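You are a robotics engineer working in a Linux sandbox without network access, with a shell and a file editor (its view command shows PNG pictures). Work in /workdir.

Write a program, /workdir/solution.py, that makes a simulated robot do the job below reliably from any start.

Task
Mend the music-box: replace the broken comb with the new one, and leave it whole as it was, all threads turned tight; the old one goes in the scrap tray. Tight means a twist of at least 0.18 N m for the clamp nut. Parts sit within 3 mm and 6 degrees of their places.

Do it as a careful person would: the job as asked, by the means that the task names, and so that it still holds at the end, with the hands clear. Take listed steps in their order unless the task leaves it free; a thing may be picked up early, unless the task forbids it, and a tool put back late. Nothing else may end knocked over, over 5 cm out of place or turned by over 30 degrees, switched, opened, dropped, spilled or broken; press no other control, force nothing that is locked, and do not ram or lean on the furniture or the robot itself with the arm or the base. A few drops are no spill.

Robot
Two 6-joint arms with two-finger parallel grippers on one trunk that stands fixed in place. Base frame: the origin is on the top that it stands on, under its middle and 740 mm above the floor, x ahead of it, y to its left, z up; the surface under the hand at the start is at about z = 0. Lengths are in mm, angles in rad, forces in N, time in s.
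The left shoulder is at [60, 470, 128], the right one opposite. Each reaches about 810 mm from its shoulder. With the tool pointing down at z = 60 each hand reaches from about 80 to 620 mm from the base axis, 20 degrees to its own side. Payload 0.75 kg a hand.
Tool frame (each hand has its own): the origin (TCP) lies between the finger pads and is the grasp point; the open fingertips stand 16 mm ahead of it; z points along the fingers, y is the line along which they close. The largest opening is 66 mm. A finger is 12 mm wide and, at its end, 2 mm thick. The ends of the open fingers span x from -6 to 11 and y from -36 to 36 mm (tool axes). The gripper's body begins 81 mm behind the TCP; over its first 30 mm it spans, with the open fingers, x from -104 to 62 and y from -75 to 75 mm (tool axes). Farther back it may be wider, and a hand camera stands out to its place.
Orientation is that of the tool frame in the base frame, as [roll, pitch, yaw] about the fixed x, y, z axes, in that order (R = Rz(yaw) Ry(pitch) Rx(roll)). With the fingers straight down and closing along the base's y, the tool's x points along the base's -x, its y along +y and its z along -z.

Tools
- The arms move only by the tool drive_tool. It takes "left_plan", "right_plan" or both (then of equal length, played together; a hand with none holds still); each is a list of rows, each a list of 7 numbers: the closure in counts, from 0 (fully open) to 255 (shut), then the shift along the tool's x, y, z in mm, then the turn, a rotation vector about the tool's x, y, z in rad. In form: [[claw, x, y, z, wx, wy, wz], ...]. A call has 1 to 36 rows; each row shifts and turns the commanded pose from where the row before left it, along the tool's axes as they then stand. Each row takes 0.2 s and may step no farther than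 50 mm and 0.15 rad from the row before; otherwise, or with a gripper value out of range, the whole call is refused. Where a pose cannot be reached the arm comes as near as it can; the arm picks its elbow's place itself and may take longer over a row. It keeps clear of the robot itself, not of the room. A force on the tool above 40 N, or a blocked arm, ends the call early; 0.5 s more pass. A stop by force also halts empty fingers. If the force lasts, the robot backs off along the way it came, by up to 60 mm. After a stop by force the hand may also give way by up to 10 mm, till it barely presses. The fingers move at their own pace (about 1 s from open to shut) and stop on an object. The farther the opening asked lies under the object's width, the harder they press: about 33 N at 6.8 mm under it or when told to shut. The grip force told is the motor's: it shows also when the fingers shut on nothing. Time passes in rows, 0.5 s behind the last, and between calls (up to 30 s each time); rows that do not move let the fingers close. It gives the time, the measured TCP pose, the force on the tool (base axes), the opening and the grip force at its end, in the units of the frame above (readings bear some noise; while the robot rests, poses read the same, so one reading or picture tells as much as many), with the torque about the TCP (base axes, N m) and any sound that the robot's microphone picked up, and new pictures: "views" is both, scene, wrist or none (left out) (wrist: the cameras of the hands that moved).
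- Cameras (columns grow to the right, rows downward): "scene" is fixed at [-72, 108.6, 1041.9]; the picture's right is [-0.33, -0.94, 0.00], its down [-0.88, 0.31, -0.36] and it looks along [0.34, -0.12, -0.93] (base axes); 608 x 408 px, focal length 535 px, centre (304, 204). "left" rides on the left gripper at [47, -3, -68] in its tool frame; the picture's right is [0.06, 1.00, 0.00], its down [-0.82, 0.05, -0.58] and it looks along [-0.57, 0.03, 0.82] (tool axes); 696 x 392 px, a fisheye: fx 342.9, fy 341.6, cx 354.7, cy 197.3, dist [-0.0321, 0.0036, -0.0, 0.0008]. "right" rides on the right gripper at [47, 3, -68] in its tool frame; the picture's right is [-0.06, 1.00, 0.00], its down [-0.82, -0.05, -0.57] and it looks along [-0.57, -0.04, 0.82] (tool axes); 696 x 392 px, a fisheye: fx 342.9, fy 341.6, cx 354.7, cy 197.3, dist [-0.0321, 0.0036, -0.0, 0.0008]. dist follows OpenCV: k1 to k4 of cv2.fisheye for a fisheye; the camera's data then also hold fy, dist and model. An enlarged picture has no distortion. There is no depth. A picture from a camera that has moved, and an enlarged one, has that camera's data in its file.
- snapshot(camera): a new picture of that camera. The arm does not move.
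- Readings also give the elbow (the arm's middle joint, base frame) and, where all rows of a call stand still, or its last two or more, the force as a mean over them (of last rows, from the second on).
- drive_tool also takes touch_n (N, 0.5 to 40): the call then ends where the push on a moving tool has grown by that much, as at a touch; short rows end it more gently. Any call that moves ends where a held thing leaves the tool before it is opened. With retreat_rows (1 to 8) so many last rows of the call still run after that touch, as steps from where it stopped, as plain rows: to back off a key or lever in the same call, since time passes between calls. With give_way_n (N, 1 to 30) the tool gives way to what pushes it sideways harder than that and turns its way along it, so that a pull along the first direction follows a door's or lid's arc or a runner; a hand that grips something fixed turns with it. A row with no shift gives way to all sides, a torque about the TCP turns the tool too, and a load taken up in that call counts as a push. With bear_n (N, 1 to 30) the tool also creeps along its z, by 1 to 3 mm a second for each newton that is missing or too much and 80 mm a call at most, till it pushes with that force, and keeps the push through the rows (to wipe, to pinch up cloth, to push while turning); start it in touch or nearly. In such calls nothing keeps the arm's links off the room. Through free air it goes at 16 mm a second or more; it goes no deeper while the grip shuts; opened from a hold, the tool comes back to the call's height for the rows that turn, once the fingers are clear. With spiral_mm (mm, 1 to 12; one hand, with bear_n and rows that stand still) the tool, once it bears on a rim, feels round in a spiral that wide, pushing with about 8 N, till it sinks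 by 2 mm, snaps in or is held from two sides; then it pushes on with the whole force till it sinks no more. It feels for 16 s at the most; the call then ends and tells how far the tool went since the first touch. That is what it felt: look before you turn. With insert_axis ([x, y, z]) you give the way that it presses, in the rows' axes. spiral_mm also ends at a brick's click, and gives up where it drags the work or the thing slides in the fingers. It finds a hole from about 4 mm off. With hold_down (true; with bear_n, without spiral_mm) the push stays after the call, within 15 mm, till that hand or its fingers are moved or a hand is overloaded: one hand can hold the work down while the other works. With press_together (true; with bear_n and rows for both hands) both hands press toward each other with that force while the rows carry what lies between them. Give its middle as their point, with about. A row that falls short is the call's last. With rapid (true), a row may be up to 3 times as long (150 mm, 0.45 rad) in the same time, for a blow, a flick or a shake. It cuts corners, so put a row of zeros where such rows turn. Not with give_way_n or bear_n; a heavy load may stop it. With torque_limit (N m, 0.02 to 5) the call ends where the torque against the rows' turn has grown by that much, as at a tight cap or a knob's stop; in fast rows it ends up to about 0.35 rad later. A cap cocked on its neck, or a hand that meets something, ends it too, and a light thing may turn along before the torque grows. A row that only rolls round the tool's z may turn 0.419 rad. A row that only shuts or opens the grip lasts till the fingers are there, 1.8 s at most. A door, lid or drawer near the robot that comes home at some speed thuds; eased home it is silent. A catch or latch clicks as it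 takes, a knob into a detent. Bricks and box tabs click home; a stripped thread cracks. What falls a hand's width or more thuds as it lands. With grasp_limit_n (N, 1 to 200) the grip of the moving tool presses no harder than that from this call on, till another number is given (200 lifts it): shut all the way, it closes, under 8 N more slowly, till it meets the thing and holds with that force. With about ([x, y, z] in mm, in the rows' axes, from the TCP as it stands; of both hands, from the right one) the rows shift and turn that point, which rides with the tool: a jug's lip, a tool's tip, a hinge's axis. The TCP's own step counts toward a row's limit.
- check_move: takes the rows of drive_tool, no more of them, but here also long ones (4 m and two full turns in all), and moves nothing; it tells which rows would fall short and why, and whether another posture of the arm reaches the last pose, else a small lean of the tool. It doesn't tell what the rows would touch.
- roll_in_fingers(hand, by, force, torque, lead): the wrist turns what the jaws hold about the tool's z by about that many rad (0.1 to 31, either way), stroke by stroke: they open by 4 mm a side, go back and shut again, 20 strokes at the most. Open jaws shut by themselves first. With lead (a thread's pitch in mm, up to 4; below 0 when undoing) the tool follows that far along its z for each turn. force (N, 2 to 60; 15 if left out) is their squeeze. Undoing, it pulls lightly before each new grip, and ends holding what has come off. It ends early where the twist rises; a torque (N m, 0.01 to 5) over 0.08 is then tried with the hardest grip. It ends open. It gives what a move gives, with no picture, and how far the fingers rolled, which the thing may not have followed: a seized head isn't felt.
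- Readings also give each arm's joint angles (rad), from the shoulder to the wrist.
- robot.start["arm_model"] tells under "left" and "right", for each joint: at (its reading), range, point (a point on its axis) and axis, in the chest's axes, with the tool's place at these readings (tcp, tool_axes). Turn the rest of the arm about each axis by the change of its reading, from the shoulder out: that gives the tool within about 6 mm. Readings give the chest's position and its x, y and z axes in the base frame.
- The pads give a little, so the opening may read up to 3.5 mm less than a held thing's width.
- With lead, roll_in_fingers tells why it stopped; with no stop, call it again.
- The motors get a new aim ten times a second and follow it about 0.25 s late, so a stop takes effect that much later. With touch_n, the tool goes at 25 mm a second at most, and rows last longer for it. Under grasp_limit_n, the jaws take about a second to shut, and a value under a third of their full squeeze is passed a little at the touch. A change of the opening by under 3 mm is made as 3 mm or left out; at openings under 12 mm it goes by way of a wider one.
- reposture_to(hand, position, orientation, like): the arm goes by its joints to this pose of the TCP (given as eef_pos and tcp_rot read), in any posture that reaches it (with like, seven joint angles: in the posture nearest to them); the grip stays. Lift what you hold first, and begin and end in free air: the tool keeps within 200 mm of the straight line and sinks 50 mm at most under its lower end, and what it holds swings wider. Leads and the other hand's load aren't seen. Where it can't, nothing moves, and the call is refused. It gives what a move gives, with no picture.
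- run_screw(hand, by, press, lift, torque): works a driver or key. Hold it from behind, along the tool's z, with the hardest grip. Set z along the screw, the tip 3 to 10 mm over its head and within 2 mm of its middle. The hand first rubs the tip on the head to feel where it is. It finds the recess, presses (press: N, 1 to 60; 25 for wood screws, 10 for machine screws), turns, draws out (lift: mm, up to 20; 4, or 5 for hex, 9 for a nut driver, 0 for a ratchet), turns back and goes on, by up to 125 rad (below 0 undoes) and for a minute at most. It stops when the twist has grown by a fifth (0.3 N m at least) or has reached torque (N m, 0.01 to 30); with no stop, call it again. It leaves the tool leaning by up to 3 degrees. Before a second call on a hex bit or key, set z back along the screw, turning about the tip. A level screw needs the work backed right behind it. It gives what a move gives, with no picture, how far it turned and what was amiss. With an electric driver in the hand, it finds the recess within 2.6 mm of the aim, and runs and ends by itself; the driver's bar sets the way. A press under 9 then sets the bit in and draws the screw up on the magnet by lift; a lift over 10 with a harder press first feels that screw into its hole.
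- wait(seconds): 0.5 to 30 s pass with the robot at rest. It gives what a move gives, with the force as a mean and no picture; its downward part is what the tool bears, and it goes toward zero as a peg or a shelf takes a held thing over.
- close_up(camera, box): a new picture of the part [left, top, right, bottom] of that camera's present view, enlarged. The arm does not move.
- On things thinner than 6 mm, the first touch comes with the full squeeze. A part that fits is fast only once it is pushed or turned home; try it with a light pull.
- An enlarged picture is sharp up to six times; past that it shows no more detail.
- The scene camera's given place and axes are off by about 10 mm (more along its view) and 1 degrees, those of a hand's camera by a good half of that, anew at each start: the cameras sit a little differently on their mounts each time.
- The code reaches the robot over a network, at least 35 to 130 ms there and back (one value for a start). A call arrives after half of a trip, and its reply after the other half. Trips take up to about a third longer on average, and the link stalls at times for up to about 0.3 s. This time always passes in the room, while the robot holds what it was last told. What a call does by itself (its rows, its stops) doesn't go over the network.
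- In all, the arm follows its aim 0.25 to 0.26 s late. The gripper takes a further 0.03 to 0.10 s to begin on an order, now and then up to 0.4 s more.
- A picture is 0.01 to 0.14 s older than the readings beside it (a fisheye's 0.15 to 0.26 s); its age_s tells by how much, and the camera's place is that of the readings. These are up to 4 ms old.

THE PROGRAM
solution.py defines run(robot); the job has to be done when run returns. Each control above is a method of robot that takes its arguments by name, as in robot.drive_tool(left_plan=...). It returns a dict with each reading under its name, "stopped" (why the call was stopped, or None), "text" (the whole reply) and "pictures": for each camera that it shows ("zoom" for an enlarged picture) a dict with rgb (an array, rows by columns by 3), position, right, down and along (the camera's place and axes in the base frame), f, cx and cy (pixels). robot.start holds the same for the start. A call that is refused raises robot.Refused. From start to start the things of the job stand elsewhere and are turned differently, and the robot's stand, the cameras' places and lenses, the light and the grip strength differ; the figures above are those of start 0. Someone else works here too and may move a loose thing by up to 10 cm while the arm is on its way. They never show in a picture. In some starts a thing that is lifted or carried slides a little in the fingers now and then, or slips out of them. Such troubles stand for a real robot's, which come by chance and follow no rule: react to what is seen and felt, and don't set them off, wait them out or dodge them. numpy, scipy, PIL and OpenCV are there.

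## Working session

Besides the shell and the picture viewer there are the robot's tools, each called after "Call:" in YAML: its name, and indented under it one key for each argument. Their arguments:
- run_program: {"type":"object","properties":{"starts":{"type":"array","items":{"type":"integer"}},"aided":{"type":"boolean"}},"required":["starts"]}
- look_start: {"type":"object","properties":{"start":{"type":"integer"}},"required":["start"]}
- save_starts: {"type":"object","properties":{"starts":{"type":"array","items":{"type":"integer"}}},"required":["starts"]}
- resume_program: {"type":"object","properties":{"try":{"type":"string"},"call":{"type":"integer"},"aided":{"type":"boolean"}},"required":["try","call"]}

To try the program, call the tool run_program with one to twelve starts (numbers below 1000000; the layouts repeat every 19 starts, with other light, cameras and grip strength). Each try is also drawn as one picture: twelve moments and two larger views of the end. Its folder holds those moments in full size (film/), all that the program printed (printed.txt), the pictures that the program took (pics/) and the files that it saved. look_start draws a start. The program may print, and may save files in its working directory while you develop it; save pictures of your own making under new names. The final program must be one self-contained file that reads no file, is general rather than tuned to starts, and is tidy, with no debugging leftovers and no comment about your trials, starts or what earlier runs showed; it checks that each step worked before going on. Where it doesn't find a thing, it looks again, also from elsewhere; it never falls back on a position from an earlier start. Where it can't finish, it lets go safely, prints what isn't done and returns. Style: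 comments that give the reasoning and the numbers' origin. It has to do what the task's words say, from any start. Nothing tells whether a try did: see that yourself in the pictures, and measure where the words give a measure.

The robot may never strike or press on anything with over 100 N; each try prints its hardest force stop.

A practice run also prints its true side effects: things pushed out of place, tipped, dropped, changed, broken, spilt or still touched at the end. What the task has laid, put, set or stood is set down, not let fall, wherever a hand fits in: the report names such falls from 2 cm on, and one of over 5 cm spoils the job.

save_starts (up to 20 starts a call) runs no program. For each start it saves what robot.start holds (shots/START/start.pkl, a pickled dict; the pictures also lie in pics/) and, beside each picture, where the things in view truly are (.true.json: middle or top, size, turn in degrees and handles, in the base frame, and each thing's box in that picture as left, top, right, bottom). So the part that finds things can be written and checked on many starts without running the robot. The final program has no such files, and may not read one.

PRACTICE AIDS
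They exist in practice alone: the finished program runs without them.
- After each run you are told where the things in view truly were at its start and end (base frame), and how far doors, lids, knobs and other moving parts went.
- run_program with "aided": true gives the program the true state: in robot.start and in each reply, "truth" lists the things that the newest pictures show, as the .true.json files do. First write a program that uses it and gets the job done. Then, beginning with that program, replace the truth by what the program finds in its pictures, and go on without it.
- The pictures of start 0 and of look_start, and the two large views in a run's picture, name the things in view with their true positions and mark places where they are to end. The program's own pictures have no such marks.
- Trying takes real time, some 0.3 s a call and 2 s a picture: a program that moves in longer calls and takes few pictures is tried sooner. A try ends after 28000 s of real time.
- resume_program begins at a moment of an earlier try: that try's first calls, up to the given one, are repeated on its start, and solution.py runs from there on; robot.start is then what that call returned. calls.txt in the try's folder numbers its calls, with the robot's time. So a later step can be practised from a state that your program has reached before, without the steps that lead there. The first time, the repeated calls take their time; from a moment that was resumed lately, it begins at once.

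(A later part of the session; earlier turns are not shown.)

View /tmp/m0.png

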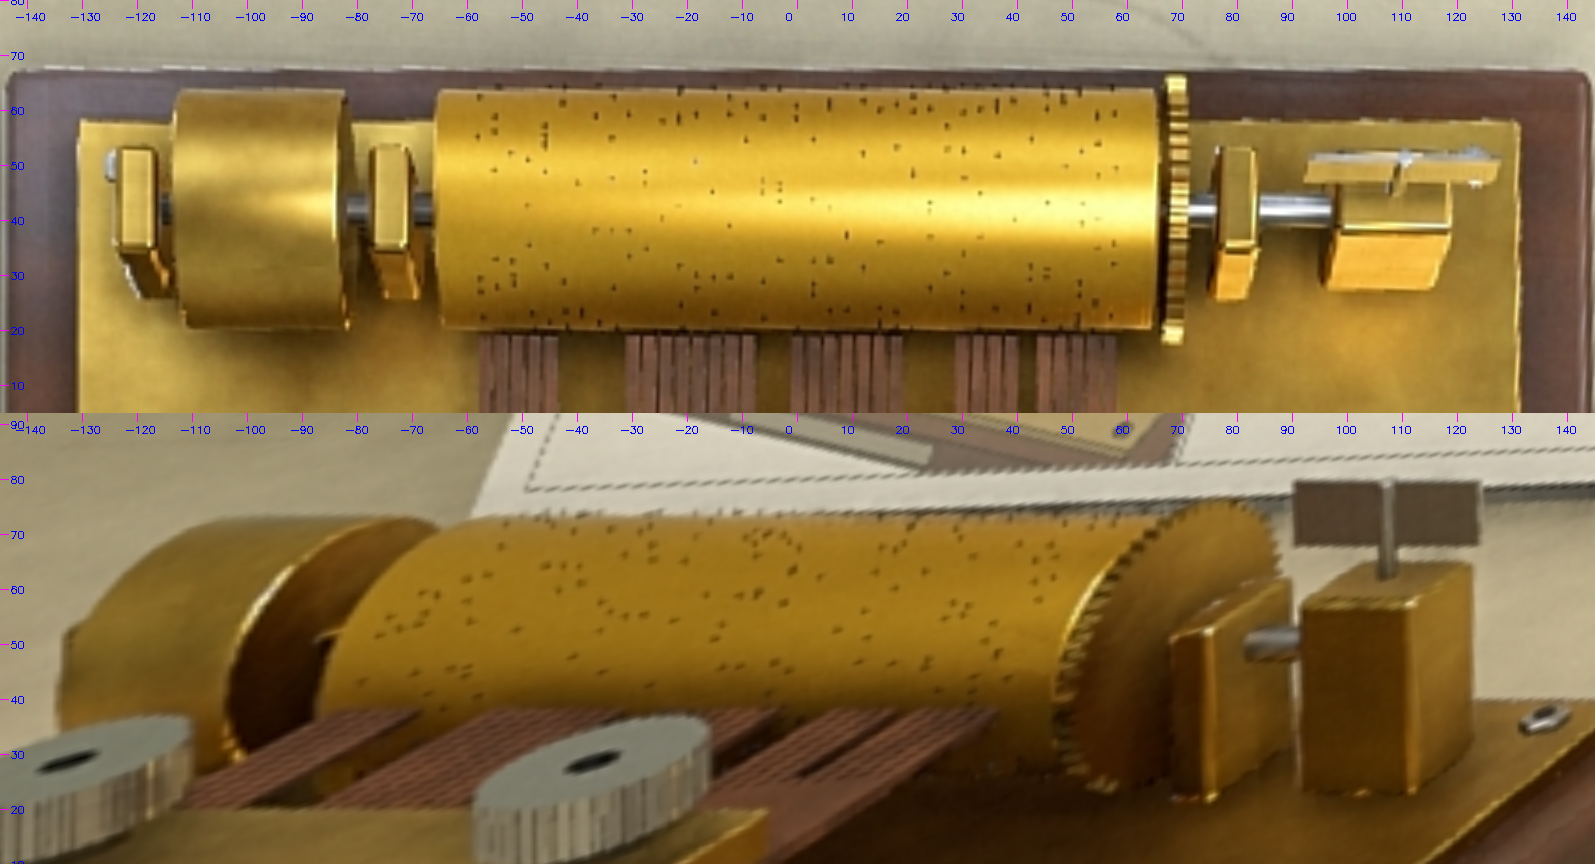

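```bash
cd /workdir && ls -la . src dev && cat src/10_geometry.py src/20_vision.py
```

```text
.:
total 80
drwxr-xr-x  9 agent agent  4096 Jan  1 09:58 .
drwxr-xr-x 22 root  root   4096 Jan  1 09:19 ..
drwxr-xr-x  2 agent agent  4096 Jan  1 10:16 __pycache__
drwxr-xr-x  2 agent agent  4096 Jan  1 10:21 dev
drwxr-xr-x  2 agent agent  4096 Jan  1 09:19 pics
drwxr-xr-x 25 agent agent  4096 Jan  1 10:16 runs
drwxr-xr-x 21 agent agent  4096 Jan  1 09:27 shots
-rw-r--r--  1 agent agent 39763 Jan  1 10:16 solution.py
drwxr-xr-x  2 agent agent  4096 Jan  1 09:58 src
drwxr-xr-x  3 agent agent  4096 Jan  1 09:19 start0

dev:
total 4492
drwxr-xr-x 2 agent agent    4096 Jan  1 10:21 .
drwxr-xr-x 9 agent agent    4096 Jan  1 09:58 ..
-rw-r--r-- 1 agent agent     725 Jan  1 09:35 an3.py
-rw-r--r-- 1 agent agent    1273 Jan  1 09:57 an4.py
-rw-r--r-- 1 agent agent    1666 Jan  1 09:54 ba.py
-rw-r--r-- 1 agent agent    1061 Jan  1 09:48 box0.py
-rw-r--r-- 1 agent agent    2353 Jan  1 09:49 box1.py
-rw-r--r-- 1 agent agent    3205 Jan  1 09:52 box2.py
-rw-r--r-- 1 agent agent     488 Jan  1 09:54 box3.py
-rwxr-xr-x 1 agent agent     247 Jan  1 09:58 build.sh
-rwxr-xr-x 1 agent agent     271 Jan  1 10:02 cp.sh
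-rw-r--r-- 1 agent agent    1770 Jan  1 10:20 dv.py
-rw-r--r-- 1 agent agent     856 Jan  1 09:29 e1.py
-rw-r--r-- 1 agent agent     731 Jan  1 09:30 e2.py
-rw-r--r-- 1 agent agent    1297 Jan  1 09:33 e3.py
-rw-r--r-- 1 agent agent    1070 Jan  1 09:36 e4.py
-rw-r--r-- 1 agent agent    1451 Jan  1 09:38 e5.py
-rw-r--r-- 1 agent agent    1474 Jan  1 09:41 e6.py
-rw-r--r-- 1 agent agent    1590 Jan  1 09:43 e7.py
-rw-r--r-- 1 agent agent    1631 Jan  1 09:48 fing.pkl
-rw-r--r-- 1 agent agent    4071 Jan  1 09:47 fing.py
-rw-r--r-- 1 agent agent    1182 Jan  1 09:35 kin.py
-rw-r--r-- 1 agent agent    2917 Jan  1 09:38 lib0.py
-rw-r--r-- 1 agent agent     857 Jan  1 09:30 mont.py
-rw-r--r-- 1 agent agent 4467896 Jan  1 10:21 sviews.pkl
-rw-r--r-- 1 agent agent    1587 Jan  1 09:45 vis0.py
-rw-r--r-- 1 agent agent    1398 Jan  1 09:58 x1.py
-rw-r--r-- 1 agent agent    1373 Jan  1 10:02 x2.py
-rw-r--r-- 1 agent agent    1265 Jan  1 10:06 x3.py
-rw-r--r-- 1 agent agent    1368 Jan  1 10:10 x4.py
-rw-r--r-- 1 agent agent    2103 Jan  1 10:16 x5.py
-rw-r--r-- 1 agent agent    4102 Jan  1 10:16 xlib.py

src:
total 40
drwxr-xr-x 2 agent agent  4096 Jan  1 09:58 .
drwxr-xr-x 9 agent agent  4096 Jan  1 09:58 ..
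-rw-r--r-- 1 agent agent  1715 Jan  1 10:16 10_geometry.py
-rw-r--r-- 1 agent agent 12019 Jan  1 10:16 20_vision.py
-rw-r--r-- 1 agent agent  2756 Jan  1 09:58 30_models.py
-rw-r--r-- 1 agent agent  8624 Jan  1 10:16 40_hand.py
import math

import cv2
import numpy as np
from scipy.spatial.transform import Rotation


# ---------------------------------------------------------------- geometry
# Poses are 4 x 4 matrices, lengths mm, angles rad.

def pose(rot=None, pos=(0, 0, 0)):
    m = np.eye(4)
    if rot is not None:
        m[:3, :3] = rot
    m[:3, 3] = pos
    return m


def shift(x=0.0, y=0.0, z=0.0):
    return pose(pos=(x, y, z))


def turn(vector):
    return cv2.Rodrigues(np.asarray(vector, float))[0]


def turn_vector(rot):
    return Rotation.from_matrix(rot[:3, :3]).as_rotvec()


def twist(v):
    """The pose that shifts by v[:3] and turns by the rotation vector v[3:]."""
    return pose(turn(v[3:]), v[:3])


def as_twist(m):
    return np.r_[m[:3, 3], turn_vector(m)]


def flat(x, y, heading, z=0.0):
    return twist([x, y, z, 0, 0, heading])


def inverse(m):
    return pose(m[:3, :3].T, -m[:3, :3].T @ m[:3, 3])


def apply(m, points):
    return np.asarray(points, float) @ m[:3, :3].T + m[:3, 3]


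def heading_of(m):
    return math.atan2(m[1, 0], m[0, 0])


def tilt_of(m):
    return math.acos(np.clip(m[2, 2], -1, 1))


def wrap(angle):
    return (angle + math.pi) % (2 * math.pi) - math.pi


def unit(v):
    v = np.asarray(v, float)
    return v / (np.linalg.norm(v, axis=-1, keepdims=True) + 1e-12)


def levelling(m):
    """The smallest turn that sets a pose's z upright."""
    axis = np.cross(m[:3, 2], [0, 0, 1])
    return turn(unit(axis) * tilt_of(m))


def downward(pos, heading):
    """A tool pose with the fingers straight down and the tool's x (the camera's side) at that heading."""
    c, s = math.cos(heading), math.sin(heading)
    return pose([[c, s, 0], [s, -c, 0], [0, 0, -1]], pos)


# ---------------------------------------------------------------- pictures and edge fitting

# What changes from the inside of an edge to its outside.
ANY, LIGHTER, LESS_YELLOW, WARMER, LESS_RED = range(5)


class Edges:
    """Points on a thing's edges, in its own frame, each with a direction out of the thing across that edge."""

    def __init__(self, points=(), along=(), out=(), kind=(), weight=()):
        self.points, self.along, self.out = (np.reshape(a, (-1, 3)).astype(float) for a in (points, along, out))
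        self.kind = np.array(kind, int)
        self.weight = np.array(weight, float)

    def columns(self):
        return self.points, self.along, self.out, self.kind, self.weight

    def __len__(self):
        return len(self.kind)

    def __add__(self, other):
        return Edges(*(np.concatenate(pair) for pair in zip(self.columns(), other.columns())))

    def __getitem__(self, chosen):
        return Edges(*(column[chosen] for column in self.columns()))

    def moved(self, m):
        return Edges(apply(m, self.points), self.along @ m[:3, :3].T, self.out @ m[:3, :3].T, self.kind, self.weight)


def line(a, b, out, kind, pitch=4.0, weight=1.0):
    a, b = np.array(a, float), np.array(b, float)
    n = max(1, int(round(np.linalg.norm(b - a) / pitch)))
    part = (np.arange(n)[:, None] + 0.5) / n
    return Edges(a + (b - a) * part, [unit(b - a)] * n, [out] * n, [kind] * n, [weight] * n)


def ring(x, y, z, radius, kind, n=24, weight=1.0):
    angle = np.arange(n) * 2 * math.pi / n
    out = np.column_stack([np.cos(angle), np.sin(angle), np.zeros(n)])
    return Edges([x, y, z] + radius * out, np.cross([0, 0, 1], out), out, [kind] * n, [weight] * n)


def outline(block, eye, kind, pitch=4.0, weight=1.0, rounding=0.0, top=False):
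    """The outline of a block (x0, x1, y0, y1, z0, z1) seen from above, or with top the rim of its top face.

    A side that faces the eye ends in its lower edge, any other in its upper one.
    """
    edges = Edges()
    margin = rounding + 1.0
    for axis in (0, 1):
        other = 1 - axis
        for sign, place in ((-1, block[2 * axis]), (1, block[2 * axis + 1])):
            lower = (eye[axis] - place) * sign > 0 and not top
            a, out = np.zeros(3), np.zeros(3)
            out[axis] = sign
            a[axis] = place - sign * rounding
            a[2] = block[4] + rounding if lower else block[5] - rounding
            sight = a - eye
            sight[other] = 0
            across = unit(out - unit(sight) * (out @ unit(sight)))
            a += rounding * across
            b = a.copy()
            a[other], b[other] = block[2 * other] + margin, block[2 * other + 1] - margin
            edges += line(a, b, across, kind, pitch, weight)
    return edges


def behind(points, eye, blocks):
    """Which points a block hides from the eye (slab test along each line of sight)."""
    hidden = np.zeros(len(points), bool)
    sight = eye - points
    sight = np.where(np.abs(sight) < 1e-9, 1e-9, sight)
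    for block in blocks:
        a, b = (np.array(block[0::2]) - points) / sight, (np.array(block[1::2]) - points) / sight
        enter, leave = np.minimum(a, b).max(1), np.maximum(a, b).min(1)
        hidden |= (enter < leave) & (leave > 0.01) & (enter < 1)
    return hidden


class View:
    """One picture, with the camera's pose as far as it is known."""

    def __init__(self, picture, camera=None):
        self.picture = picture
        if camera is None:
            axes = np.column_stack([picture['right'], picture['down'], picture['along']])
            camera = pose(Rotation.from_matrix(axes).as_matrix(), picture['position'])
        self.camera = camera
        self.rgb = cv2.GaussianBlur(picture['rgb'].astype(np.float32), (0, 0), 0.7)
        r, g, b = cv2.split(self.rgb)
        total = r + g + b + 30
        # One layer for each kind of edge, scaled so that a step of 1 is a clear one.
        self.layers = cv2.merge([np.log(total) / 0.2, (b - g) / total / 0.08, (r - b) / total / 0.08, (g - r) / total / 0.08])
        self.clear = np.zeros(total.shape, np.uint8)
        self.clear[3:-3, 3:-3] = 1
        if picture.get('model') == 'fisheye':
            # The lens leaves the picture's corners black.
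            rows, columns = np.indices(total.shape)
            self.clear[np.hypot(columns - picture['cx'], rows - picture['cy']) > 335] = 0

    def pixels(self, points):
        """Where points in the camera's frame fall in the picture."""
        c = self.picture
        if c.get('model') == 'fisheye':
            radius = np.hypot(points[..., 0], points[..., 1]) + 1e-9
            angle = np.minimum(np.arctan2(radius, points[..., 2]), 1.5)
            scale = angle * np.polyval([*c['dist'][::-1], 1], angle ** 2) / radius
        else:
            scale = 1 / np.maximum(points[..., 2], 1e-3)
        return np.stack([c['cx'] + c['f'] * scale * points[..., 0],
                         c['cy'] + c.get('fy', c['f']) * scale * points[..., 1]], -1)

    def sights(self, pixels):
        """The lines of sight through pixels, in the camera's frame."""
        c = self.picture
        xy = (np.asarray(pixels, float) - [c['cx'], c['cy']]) / [c['f'], c.get('fy', c['f'])]
        if c.get('model') != 'fisheye':
            return unit(np.concatenate([xy, np.ones_like(xy[..., :1])], -1))
        bent = np.linalg.norm(xy, axis=-1, keepdims=True)
        angle = bent
        for _ in range(8):
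            angle = bent / np.polyval([*c['dist'][::-1], 1], angle ** 2)
        return np.concatenate([unit(xy) * np.sin(angle), np.cos(angle)], -1)

    def seen(self, place, points):
        return self.pixels(apply(inverse(self.camera) @ place, points))

    def eye(self, place):
        return (inverse(place) @ self.camera)[:3, 3]

    @staticmethod
    def sample(image, pixels, nearest=False):
        grid = pixels.reshape(len(pixels), -1, 2).astype(np.float32)
        values = cv2.remap(image, grid, None, cv2.INTER_NEAREST if nearest else cv2.INTER_LINEAR)
        return values.reshape(pixels.shape[:-1] + image.shape[2:])

    def shows(self, pixels):
        return self.sample(self.clear, pixels, nearest=True) > 0

    def cover(self, polygon, margin):
        """Marks a part of the picture as hidden."""
        corners = [np.round(np.clip(polygon, -3000, 3000)).astype(np.int32)]
        cv2.fillPoly(self.clear, corners, 0)
        cv2.polylines(self.clear, corners, True, 0, 2 * margin + 1)

    def visible(self, place, model):
        edges = model(self.eye(place))
        return edges[self.shows(self.seen(place, edges.points))] if len(edges) else edges

    def trace(self, place, edges):
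        """The edge points' pixels and the outward normals there."""
        at = self.seen(place, edges.points)
        along = unit(self.seen(place, edges.points + 0.1 * edges.along) - at)
        normal = np.stack([-along[:, 1], along[:, 0]], -1)
        outward = self.seen(place, edges.points + 0.1 * edges.out) - at
        return at, normal * np.sign((normal * outward).sum(-1, keepdims=True))

    def contrast(self, at, normal, kind, span):
        """From 0 to 1: how clearly the picture changes across these pixels as an edge of that kind does."""
        step = self.sample(self.layers, at + span * normal) - self.sample(self.layers, at - span * normal)
        kind = np.reshape(kind, (-1,) + (1,) * (at.ndim - 1))
        signed = np.take_along_axis(step, np.broadcast_to(np.maximum(kind - 1, 0), step.shape[:-1] + (1,)), -1)
        return np.clip(np.where(kind == ANY, np.abs(step).max(-1, keepdims=True), signed)[..., 0], 0, 1)

    def find_edges(self, at, normal, kind, reach):
        """How far along its normal each point's edge lies (px), and whether one was found."""
        offsets = np.arange(-reach - 1, reach + 1.01, 0.5)
        grid = at[:, None] + offsets[None, :, None] * normal[:, None]
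        normals = normal[:, None]
        slope = np.linalg.norm(self.sample(self.rgb, grid + 0.75 * normals) - self.sample(self.rgb, grid - 0.75 * normals), axis=-1)
        peak = np.zeros_like(slope, bool)
        peak[:, 2:-2] = (slope[:, 2:-2] >= slope[:, 1:-3]) & (slope[:, 2:-2] > slope[:, 3:-1])
        # A slope of 7 grey levels stands out of the grain; among clear edges the nearer one is preferred.
        worth = self.contrast(grid, normals, kind, 2.0) * peak * (slope > 7) * self.shows(grid)
        best = (worth * slope ** 0.5 * np.exp(-0.5 * (offsets / reach) ** 2)).argmax(1).clip(2, len(offsets) - 3)
        rows = np.arange(len(at))
        before, here, after = (slope[rows, best + k] for k in (-1, 0, 1))
        fine = np.clip(0.25 * (before - after) / np.minimum(before - 2 * here + after, -1e-6), -0.3, 0.3)
        return offsets[best] + fine, worth[rows, best] > 0.35


class Fit:
    """A thing's pose as fitted to pictures; share is the part of its visible edge points that were found."""

    def __init__(self, place, share=0.0, count=0, spread=(math.inf,) * 6):
        self.place, self.share, self.count, self.spread = place, share, count, np.array(spread)

    @property
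    def score(self):
        """The share, marked down where little of the thing is in view."""
        return self.share * self.count / (self.count + 12)


def fit(sightings, guess, doubt, reaches=(6, 4, 3, 2, 1.5), start=None):
    """Fits a thing's edges to pictures by reweighted least squares, looking ever less far (px) for them.

    sightings are pairs of a view and a model; model(eye) gives the edges seen from that point. doubt is how far
    the guess may be off: shifts along and turns about the thing's own axes.
    """
    doubt = np.array(doubt, float)
    nudges = np.diag([0.01] * 3 + [1e-4] * 3)
    place = guess if start is None else start
    for reach in reaches:
        rows = []
        for view, model in sightings:
            edges = view.visible(place, model)
            if len(edges):
                at, normal = view.trace(place, edges)
                slopes = [((view.seen(place @ twist(n), edges.points) - at) * normal).sum(1) / n.sum() for n in nudges]
                rows.append(np.column_stack([*view.find_edges(at, normal, edges.kind, reach), edges.weight, *slopes]))
        if sum(map(len, rows)) < 8:
            return Fit(place)
        rows = np.concatenate(rows)
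        offset, found, worth, slopes = rows[:, 0], rows[:, 1], rows[:, 2], rows[:, 3:]
        away = as_twist(inverse(guess) @ place)
        miss = offset
        for _ in range(5):
            # An edge point is good to about 0.7 px; one that lies far off the others belongs to something else.
            weight = worth * found / (1 + (miss / (0.35 * reach)) ** 2) ** 2 / 0.7 ** 2
            normal_matrix = slopes.T @ (weight[:, None] * slopes) + np.diag(doubt ** -2)
            step = np.linalg.solve(normal_matrix, slopes.T @ (weight * offset) - away / doubt ** 2)
            miss = offset - slopes @ step
        place = place @ twist(step)
    good = found * (np.abs(miss) < 1.0)
    return Fit(place, worth @ good / worth.sum(), int(good.sum()), np.sqrt(np.diag(np.linalg.inv(normal_matrix))))


def search(view, model, guess, shifts, span, most=3):
    """The likeliest places of a thing, best first, among these shifts of the guess along its own axes."""
    edges = model(view.eye(guess))
    normal = view.trace(guess, edges)[1]
    at = view.seen(guess, edges.points[:, None] + shifts[None])
    weight = view.shows(at) * edges.weight[:, None]
    score = (view.contrast(at, normal[:, None], edges.kind, span) * weight).sum(0) / (weight.sum(0) + 20)
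    best = []
    for _ in range(most):
        k = score.argmax()
        best.append((score[k], guess @ shift(*shifts[k])))
        score[np.linalg.norm(shifts - shifts[k], axis=1) < 4] = -1
    return best


def lattice(reach, step):
    """All shifts within these reaches along x, y and z, at these steps."""
    axes = [np.arange(-(r // s), r // s + 1) * s for r, s in zip(reach, step)]
    return np.stack(np.meshgrid(*axes), -1).reshape(-1, 3)
```

```bash
cd /workdir && cat src/30_models.py src/40_hand.py && cat dev/build.sh dev/xlib.py dev/dv.py dev/cp.sh
```

```text
# ---------------------------------------------------------------- shapes
# Sizes were measured in enlarged pictures. Each thing's frame has its origin under its middle and x along its length.
# On the box, y points from the studs to the cylinder. A block is (x0, x1, y0, y1, z0, z1).

WOOD = (-149.3, 149.3, -79.3, 79.3, 0.4, 21.2)
PLATE = (-134.3, 134.3, -67.0, 67.0, 22.0, 26.2)
BED = (-61.8, 61.8, -49.0, -22.6, 26.2, 42.0)
WORKS = (-130, 126, 18, 68, 27, 78)
STUD_X, STUD_Y, STUD_TOP, STUD_RADIUS = 42.0, -36.0, 66.0, 2.5
BAR = (-59.9, 59.9, -11.0, 11.0, 0.0, 7.7)
NUT_RADIUS, NUT_HEIGHT, NUT_HOLE = 13.1, 14.0, 3.16
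COMB_BACK = (-60.0, 60.0, -34.0, -8.0, 0.0, 10.0)
COMB_TEETH = (-58.0, 58.0, -8.0, 34.0, 7.0, 10.0)

# Where the parts belong on the box.
COMB_SEAT = shift(0, -15, 42)
BAR_SEAT = shift(0, STUD_Y, 52)
NUT_SEATS = {end: shift(end * STUD_X, STUD_Y, 60) for end in (-1, 1)}

# A finger's outline as its camera sees it, from the front of its root round the tip to the back of its root.
# Tool frame, y counted from the finger's inner face.
FINGER = np.array([[15.3, 18.1, -20], [8.4, 1.45, 16], [8.4, -0.1, 16], [-1.5, -0.1, 16], [-14.2, 3.4, -18]])
TIP = 16.0


def finger_corners(gap, sign):
    return (FINGER + [0, gap / 2, 0]) * [1, sign, 1]


def finger_edges(gap):
    edges = Edges()
    for sign in (-1, 1):
        a, b, c, d, e = finger_corners(gap, sign)
        edges += line(a, b, [1, sign, 0], LIGHTER, 3) + line(b, c, [1, 0, 1], LIGHTER)
        edges += line(c, d, [0, -sign, 0], LIGHTER, 1.7) + line(d, e, [0, -sign, 0], LIGHTER, 2)
    return edges


def shrunk(block, by, offset=(0, 0, 0)):
    return np.array(block) + np.repeat(offset, 2) + np.tile([by, -by], 3)


def nut_edges(eye):
    return ring(0, 0, NUT_HEIGHT, NUT_RADIUS, WARMER, 32) + ring(0, 0, NUT_HEIGHT, NUT_HOLE, LIGHTER, 12)


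def box_model(comb=True, bar=True, nuts=(-1, 1)):
    """The box with these parts in their places."""
    blocks = [WORKS, shrunk(BED, 1)]
    if comb:
        blocks += [shrunk(part, 0.5, COMB_SEAT[:3, 3]) for part in (COMB_BACK, COMB_TEETH)]
    if bar:
        blocks.append(shrunk(BAR, 1, BAR_SEAT[:3, 3]))
    blocks += [shrunk((-12, 12, -12, 12, 0, NUT_HEIGHT), 1, NUT_SEATS[end][:3, 3]) for end in nuts]

    def model(eye):
        edges = outline(WOOD, eye, LIGHTER, 6, rounding=3.7) + outline(PLATE, eye, LESS_YELLOW, 6)
        edges += outline(BED, eye, WARMER)
        for end in (-1, 1):
            edges += ring(end * 125.8, -58.1, 29, 1.6, LIGHTER, 8)
        if bar:
            edges += outline(shrunk(BAR, 0, BAR_SEAT[:3, 3]), eye, LESS_YELLOW)
        for end in nuts:
            edges += nut_edges(eye).moved(NUT_SEATS[end])
        return edges[~behind(edges.points, eye, blocks)]
    return model


# ---------------------------------------------------------------- the arms

OPENING = 66.0
ROLL_LIMIT = 3.05
# The readings list seven joints, of which the third is a blank.
JOINTS = [0, 1, 3, 4, 5, 6]
# The joints stick within 5 to 14 mrad of their aim, the last one has play besides. Those that stand still while the
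# hand goes down are shaken loose before a fine move, by these shares of a swing that dies away.
SHAKE = np.array([0.8, 0, 0, 1, 0, 1.7])


class Hand:
    """An arm with its gripper and camera. It takes and gives true poses, and allows for the readings' error."""

    def __init__(self, robot, side, readings):
        self.robot, self.side, self.readings = robot, side, readings
        self.sign = 1 if side == 'left' else -1
        arm = readings['arm_model'][side]
        chest = pose(np.transpose(readings['chest axes']), readings['chest position'])
        self.joint_zero = np.array(arm['at'])[JOINTS]
        self.joint_points = apply(chest, arm['point'])[JOINTS]
        self.joint_axes = unit(np.array(arm['axis']) @ chest[:3, :3].T)[JOINTS]
        self.shoulder = self.joint_points[0, :2]
        # The camera's place on the gripper as the robot's description gives it; calibrate() refines it.
        s = self.sign
        axes = np.column_stack([[0.06 * s, 0.9982, 0], [-0.817, 0.049 * s, -0.5745], [-0.5735, 0.035 * s, 0.8185]])
        self.mount = pose(Rotation.from_matrix(axes).as_matrix(), [47, -2.8 * s, -68.1])
        self.error_turn, self.error_shift = np.eye(3), np.zeros(3)
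        self.claw = 255 * (1 - self.gap / OPENING)

    def reading(self, name):
        return np.array(self.readings[f'{self.side}_{name}'])

    @property
    def gap(self):
        return float(self.reading('finger_gap'))

    @property
    def read(self):
        return pose(Rotation.from_euler('xyz', self.reading('tcp_rot')).as_matrix(), self.reading('eef_pos'))

    def bearing(self, point):
        away = np.asarray(point)[:2] - self.shoulder
        return math.atan2(away[1], away[0])

    def distance(self, point):
        return np.linalg.norm(np.asarray(point)[:2] - self.shoulder)

    def error_at(self, point):
        """The readings' error sits mostly in the wrist, so it swings round the shoulder with the arm."""
        swing = turn([0, 0, self.bearing(point)])
        return swing @ self.error_turn @ swing.T, swing @ self.error_shift

    @property
    def tool(self):
        read = self.read
        rot, pos = self.error_at(read[:3, 3])
        return pose(rot @ read[:3, :3], read[:3, 3] + pos)

    def as_read(self, target):
        point = target[:3, 3]
        for _ in range(3):
            rot, pos = self.error_at(point)
            point = target[:3, 3] - pos
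        return pose(rot.T @ target[:3, :3], point)

    def anchor(self, seen, known):
        """Learns the readings' error from a thing that shows at one pose and is known to be at another."""
        true, read = known @ inverse(seen) @ self.tool, self.read
        swing = turn([0, 0, self.bearing(read[:3, 3])])
        self.error_turn = swing.T @ true[:3, :3] @ read[:3, :3].T @ swing
        self.error_shift = swing.T @ (true[:3, 3] - read[:3, 3])

    def roll_for(self, target):
        """The last joint's angle at a downward pose: 0 with the camera on the shoulder's side."""
        return wrap(heading_of(target) - self.bearing(target[:3, 3]) - math.pi)

    def jacobian(self):
        """How the tool shifts and turns (base axes) with each joint."""
        link, columns = np.eye(4), []
        changes = self.reading('joint angles')[JOINTS] - self.joint_zero
        for point, axis, change in zip(self.joint_points, self.joint_axes, changes):
            along = link[:3, :3] @ axis
            columns.append(np.r_[np.cross(along, self.read[:3, 3] - apply(link, point)), along])
            link = link @ shift(*point) @ pose(turn(axis * change)) @ shift(*-point)
        return np.transpose(columns)

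    def call(self, control, **arguments):
        reply = getattr(self.robot, control)(**arguments)
        self.readings.update(reply)
        return reply

    def rows(self, poses, step, turn_step):
        """Rows of drive_tool that lead from the present reading through these poses, also given as read."""
        rows, here = [], self.read
        for there in poses:
            whole = inverse(here) @ there
            rotation = turn_vector(whole)
            n = max(1, math.ceil(max(np.linalg.norm(whole[:3, 3]) / step, np.linalg.norm(rotation) / turn_step)))
            rows += [[round(self.claw), *map(float, turn(-rotation * k / n) @ whole[:3, 3] / n), *map(float, rotation / n)]
                     for k in range(n)]
            here = there
        return rows

    def drive(self, poses, step=30.0, turn_step=0.12, **options):
        """Goes through poses given as read. Returns why it was stopped, or None."""
        rows = self.rows(poses, step, turn_step)
        for first in range(0, len(rows), 36):
            stopped = self.call('drive_tool', **{f'{self.side}_plan': rows[first:first + 36]}, **options)['stopped']
            if stopped:
                return stopped
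        return None

    def move(self, target, **options):
        return self.drive([self.as_read(target)], **options)

    def nudge(self, x=0.0, y=0.0, z=0.0, **options):
        return self.drive([shift(x, y, z) @ self.read], **options)

    def swing(self, target, **options):
        """A long move. The hand rolls the way that keeps its last joint in range."""
        start, end = self.read, self.as_read(target)
        roll = self.roll_for(end) - self.roll_for(start) + wrap(self.bearing(end[:3, 3]) - self.bearing(start[:3, 3]))
        lean = turn_vector(turn([0, 0, -roll]) @ end[:3, :3] @ start[:3, :3].T)
        n = max(1, math.ceil(abs(roll) / 0.8))
        return self.drive([pose(turn([0, 0, roll * k]) @ turn(lean * k) @ start[:3, :3], (1 - k) * start[:3, 3] + k * end[:3, 3])
                           for k in np.arange(1, n + 1) / n], **options)

    def approach(self, target, gain=1.0):
        """A fine move in free air, good to about half a millimetre: comes down on the target from 16 mm above."""
        end = self.read @ twist(gain * as_twist(inverse(self.read) @ self.as_read(target)))
        shake = self.jacobian() @ SHAKE
        heights = (16, 16, 13, 10, 7.5, 5.5, 4, 2.5, 1.5, 0.5)
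        swings = np.geomspace(0.026, 0.007, len(heights)) * (-1) ** np.arange(len(heights))
        path = [pose(turn(a * shake[3:]) @ end[:3, :3], end[:3, 3] + a * shake[:3] + [0, 0, z]) for z, a in zip(heights, swings)]
        return self.drive(path + [end])

    def roll(self, angle, rise=0.0, step=0.4, **options):
        """Turns about the fingers' axis, anticlockwise as seen from above."""
        n = max(1, math.ceil(abs(angle) / step))
        rows = [[round(self.claw), 0, 0, -rise / n, 0, 0, -angle / n]] * n
        return self.call('drive_tool', **{f'{self.side}_plan': rows}, **options)['stopped']

    def open_to(self, gap, **options):
        self.claw = 255 * (1 - gap / OPENING)
        self.drive([self.read], **options)

    def look(self):
        """A new picture from the hand's camera, with the fingers masked."""
        view = View(self.call('snapshot', camera=self.side)['pictures'][self.side], self.tool @ self.mount)
        for sign in (-1, 1):
            a, b, c, d, e = view.seen(self.tool, finger_corners(self.gap, sign))
            # From their roots the fingers run on to the picture's side and bottom.
            far = view.picture['cx'] + sign * 400
            view.cover(np.array([a, b, c, d, e, 3 * e - 2 * d, [far, 500], [far, a[1] - 8], a + [sign * 40, -8]]), 3)
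        return view

    def calibrate(self):
        """Finds where the camera sits from the outline of the fingers at two openings."""
        sightings = []
        for gap in (24.0, 50.0):
            self.open_to(gap)
            self.call('wait', seconds=0.5)
            edges = finger_edges(self.gap).moved(inverse(self.mount))
            view = View(self.call('snapshot', camera=self.side)['pictures'][self.side], np.eye(4))
            sightings.append((view, lambda eye, edges=edges: edges))
        # Cameras sit off by about 3 mm across their view, 7 mm along it and a third of a degree.
        starts = search(*sightings[-1], np.eye(4), lattice((12, 12, 21), (1.5, 1.5, 3)), span=5)
        best = max((fit(sightings, np.eye(4), [3, 3, 7] + [0.006] * 3, start=start) for _, start in starts), key=lambda f: f.score)
        if best.share > 0.6:
            self.mount = self.mount @ inverse(best.place)
        return best
#!/bin/sh
# build.sh            -> real program;  build.sh dev/xN.py [glob] -> library + experiment
cd /workdir
if [ -z "$1" ]; then cat src/*.py > solution.py; else cat src/*.py dev/xlib.py "$@" > solution.py; fi
python -m py_compile solution.py

import pickle
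np.set_printoptions(precision=2,suppress=True,linewidth=200)
def things(r):
    d={}
    for t in r['truth']: d.setdefault(t['name'],[]).append(t)
    return d
def true_place(T,name,k=0):
    t=T[name][k];return flat(t['centre'][0],t['centre'][1],math.radians(t['yaw']),t['foot_top_z'][0])
def six(m): return np.r_[m[:3,3],turn_vector(m)*57.3]
def diff(a,b): return np.r_[a[:3,3]-b[:3,3],turn_vector(a[:3,:3]@b[:3,:3].T)*57.3]
def say(h,tag,r=None):
    print(f"{tag} t={h.readings['time']} tool={h.tool[:3,3]} F={h.reading('force')} T={h.reading('wrist_torque')} gap={h.gap} gf={h.reading('grasp_force')} stop={h.readings['stopped']}")
    extra=[l for l in h.readings['text'].split('\n') if not l.startswith(('left_','right_','time','chest','left joints','right joints'))]
    if extra: print('    ',extra)
META=[]
def keep(h,view,tag,**k):
    META.append(dict(tag=tag,side=h.side,pic=view.picture,camera=view.camera,clear=np.packbits(view.clear),tool=h.tool,read=h.read,mount=h.mount,gap=h.gap,**k))
def dump(): pickle.dump(META,open('meta.pkl','wb'))
def see_box(h,box,model,wide=False,tag='box'):
    v=h.look();doubt=[20,20,20,.06,.06,.06]
    if wide:
        c=[x for dy in(-.08,-.04,0,.04,.08) for x in search(v,model,box@flat(0,0,dy),lattice((30,30,10),(1.5,1.5,10)),3,2)]
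        c.sort(key=lambda x:-x[0])
        f=max((fit([(v,model)],box,doubt,(10,6,4,3,2,1.5),p) for _,p in c[:6]),key=lambda f:f.score)
    else:
        f=max((fit([(v,model)],box,doubt,(8,6,4,3,2,1.5),p) for _,p in search(v,model,box,lattice((6,6,0),(1,1,1)),2,2)),key=lambda f:f.score)
    keep(h,v,tag,place=f.place,share=f.share)
    d=six(inverse(box)@f.place);h.anchor(f.place,box)
    return f,d
class Counted:
    def __init__(s,robot,n=0): s.r=robot;s.n=n;s.start=robot.start;s.Refused=robot.Refused
    def __getattr__(s,k):
        f=getattr(s.r,k)
        def g(**a):
            s.n+=1;return f(**a)
        return g
def checkpoint(name,robot,st,hands,**extra):
    d=dict(n=robot.n,st={k:v for k,v in st.items() if k!='pictures'},hands=[{k:v for k,v in vars(h).items() if k not in('robot','readings')} for h in hands],extra=extra)
    pickle.dump(d,open(f'cp_{name}.pkl','wb'));print('CHECKPOINT',name,robot.n);dump()
def begin(robot):
    if 'CP' in globals():
        import base64;d=pickle.loads(base64.b64decode(CP));robot=Counted(robot,d['n']);st=d['st'];st.update(robot.start)
        hs=[Hand(robot,s,st) for s in('left','right')]
        for h,v in zip(hs,d['hands']):vars(h).update(v)
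        return robot,st,hs,d['extra']
    robot=Counted(robot);st=dict(robot.start)
    return robot,st,[Hand(robot,s,st) for s in('left','right')],{}
def tr(h,*names):
    print('   truth',[(t['name'],t['centre'],t['yaw'],t['tilt']) for t in h.readings.get('truth',[]) if any(n in t['name'] for n in names) and 'centre' in t])
def servo(h,box,m,t,n=5,tol=.8):
    g=1
    for i in range(n):
        h.approach(t,g);f,d=see_box(h,box,m);e=diff(h.tool,t);print('  servo',e,round(f.share,2),f.count)
        if np.hypot(*e[:2])<tol and abs(e[2])<2 and np.abs(e[3:]).max()<.6:break
        g=1 if np.abs(e[:3]).max()>2 else .7
def down_to(h,z):
    for i in range(4):
        d=z-h.tool[2,3]
        if d>-.7:break
        h.nudge(z=d,step=3)
def roll(h,a,rise=0,step=.4,**k):
    n=max(1,math.ceil(abs(a)/step))
    return h.call('drive_tool',**{h.side+'_plan':[[round(h.claw),0,0,-rise/n,0,0,-a/n]]*n},**k)['stopped']
def see_nut(v,guess,reach=(4,4,6)):
    f=max((fit([(v,nut_edges)],guess,[5,5,8,.003,.003,1e-4],(4,3,2,1.5),p) for _,p in search(v,nut_edges,guess,lattice(reach,(.7,.7,1.5)),2,2)),key=lambda f:f.score)
    return f
def zoom(h,place,point,w,tag='zoom'):
    v=View(h.readings['pictures'][h.side],h.tool@h.mount);u=v.seen(place,np.array([point]))[0]
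    b=[int(max(0,u[0]-w)),int(max(0,u[1]-w*.6)),int(min(695,u[0]+w)),int(min(391,u[1]+w*.6))]
    z=h.call('close_up',camera=h.side,box=b)['pictures']['zoom'];h.readings['pictures'][h.side]=v.picture
    cam=v.camera@pose(View(v.picture).camera[:3,:3].T@View(z).camera[:3,:3]);zv=View(z,cam);keep(h,zv,tag,place=place);return zv
import sys,glob,pickle,json
sys.path.insert(0,'/workdir/dev')
for _f in sorted(glob.glob('/workdir/src/*.py')): exec(compile(open(_f).read(),_f,'exec'))
from mont import mont
np.set_printoptions(precision=2,suppress=True,linewidth=200)
def load(f):
    c=json.load(open(f[:-4]+'.json'));c['rgb']=cv2.imread(f)[...,::-1].copy();return c
def metas():
    for f in sorted(glob.glob('runs/009_start*/meta.pkl')):
        yield int(f.split('start')[1].split('/')[0]),pickle.load(open(f,'rb'))
def draw(view,items,scale=2,crop=None,text='',gamma=1.0):
    im=view.picture['rgb'][...,::-1].copy()
    if gamma!=1: im=(255*(im/255.)**gamma).astype(np.uint8)
    im[view.clear==0]=im[view.clear==0]*.8+np.array([40,0,0])
    im=cv2.resize(im,None,fx=scale,fy=scale,interpolation=cv2.INTER_CUBIC)
    for model,place in items:
        e=model(view.eye(place))
        if not len(e): continue
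        at,n=view.trace(place,e);off,fd=view.find_edges(at,n,e.kind,1.5);sh=view.shows(at)
        for u,o,f,s in zip(at,off,fd,sh):
            if s: cv2.circle(im,tuple(int(round(v*16)) for v in (u+.5)*scale-.5),int(16*max(1,scale*.6)),(0,255,0) if f and abs(o)<1 else (255,0,255),-1,cv2.LINE_AA,4)
    if crop: im=im[int(crop[1]*scale):int(crop[3]*scale),int(crop[0]*scale):int(crop[2]*scale)].copy()
    cv2.putText(im,text,(4,16),0,.5,(255,0,0),2)
    return im
def true_place(T,name,k=0):
    t=T[name][k];return flat(t['centre'][0],t['centre'][1],math.radians(t['yaw']),t['foot_top_z'][0])
def meta(run):
    out=[]
    for x in pickle.load(open(f'runs/{run}/meta.pkl','rb')):
        v=View(x['pic'],x['camera']);v.clear=np.unpackbits(x['clear'])[:v.clear.size].reshape(v.clear.shape);x['view']=v;out.append(x)
    return out
def six(m): return np.r_[m[:3,3],turn_vector(m)*57.3]
#!/bin/sh
# cp.sh runs/NNN/cp_x.pkl : append the checkpoint to solution.py
python - "$1" <<'P'
import sys,base64,pickle
b=open(sys.argv[1],'rb').read();open('/workdir/solution.py','a').write('\nCP=%r\n'%base64.b64encode(b));print('resume at call',pickle.loads(b)['n'])
P
```

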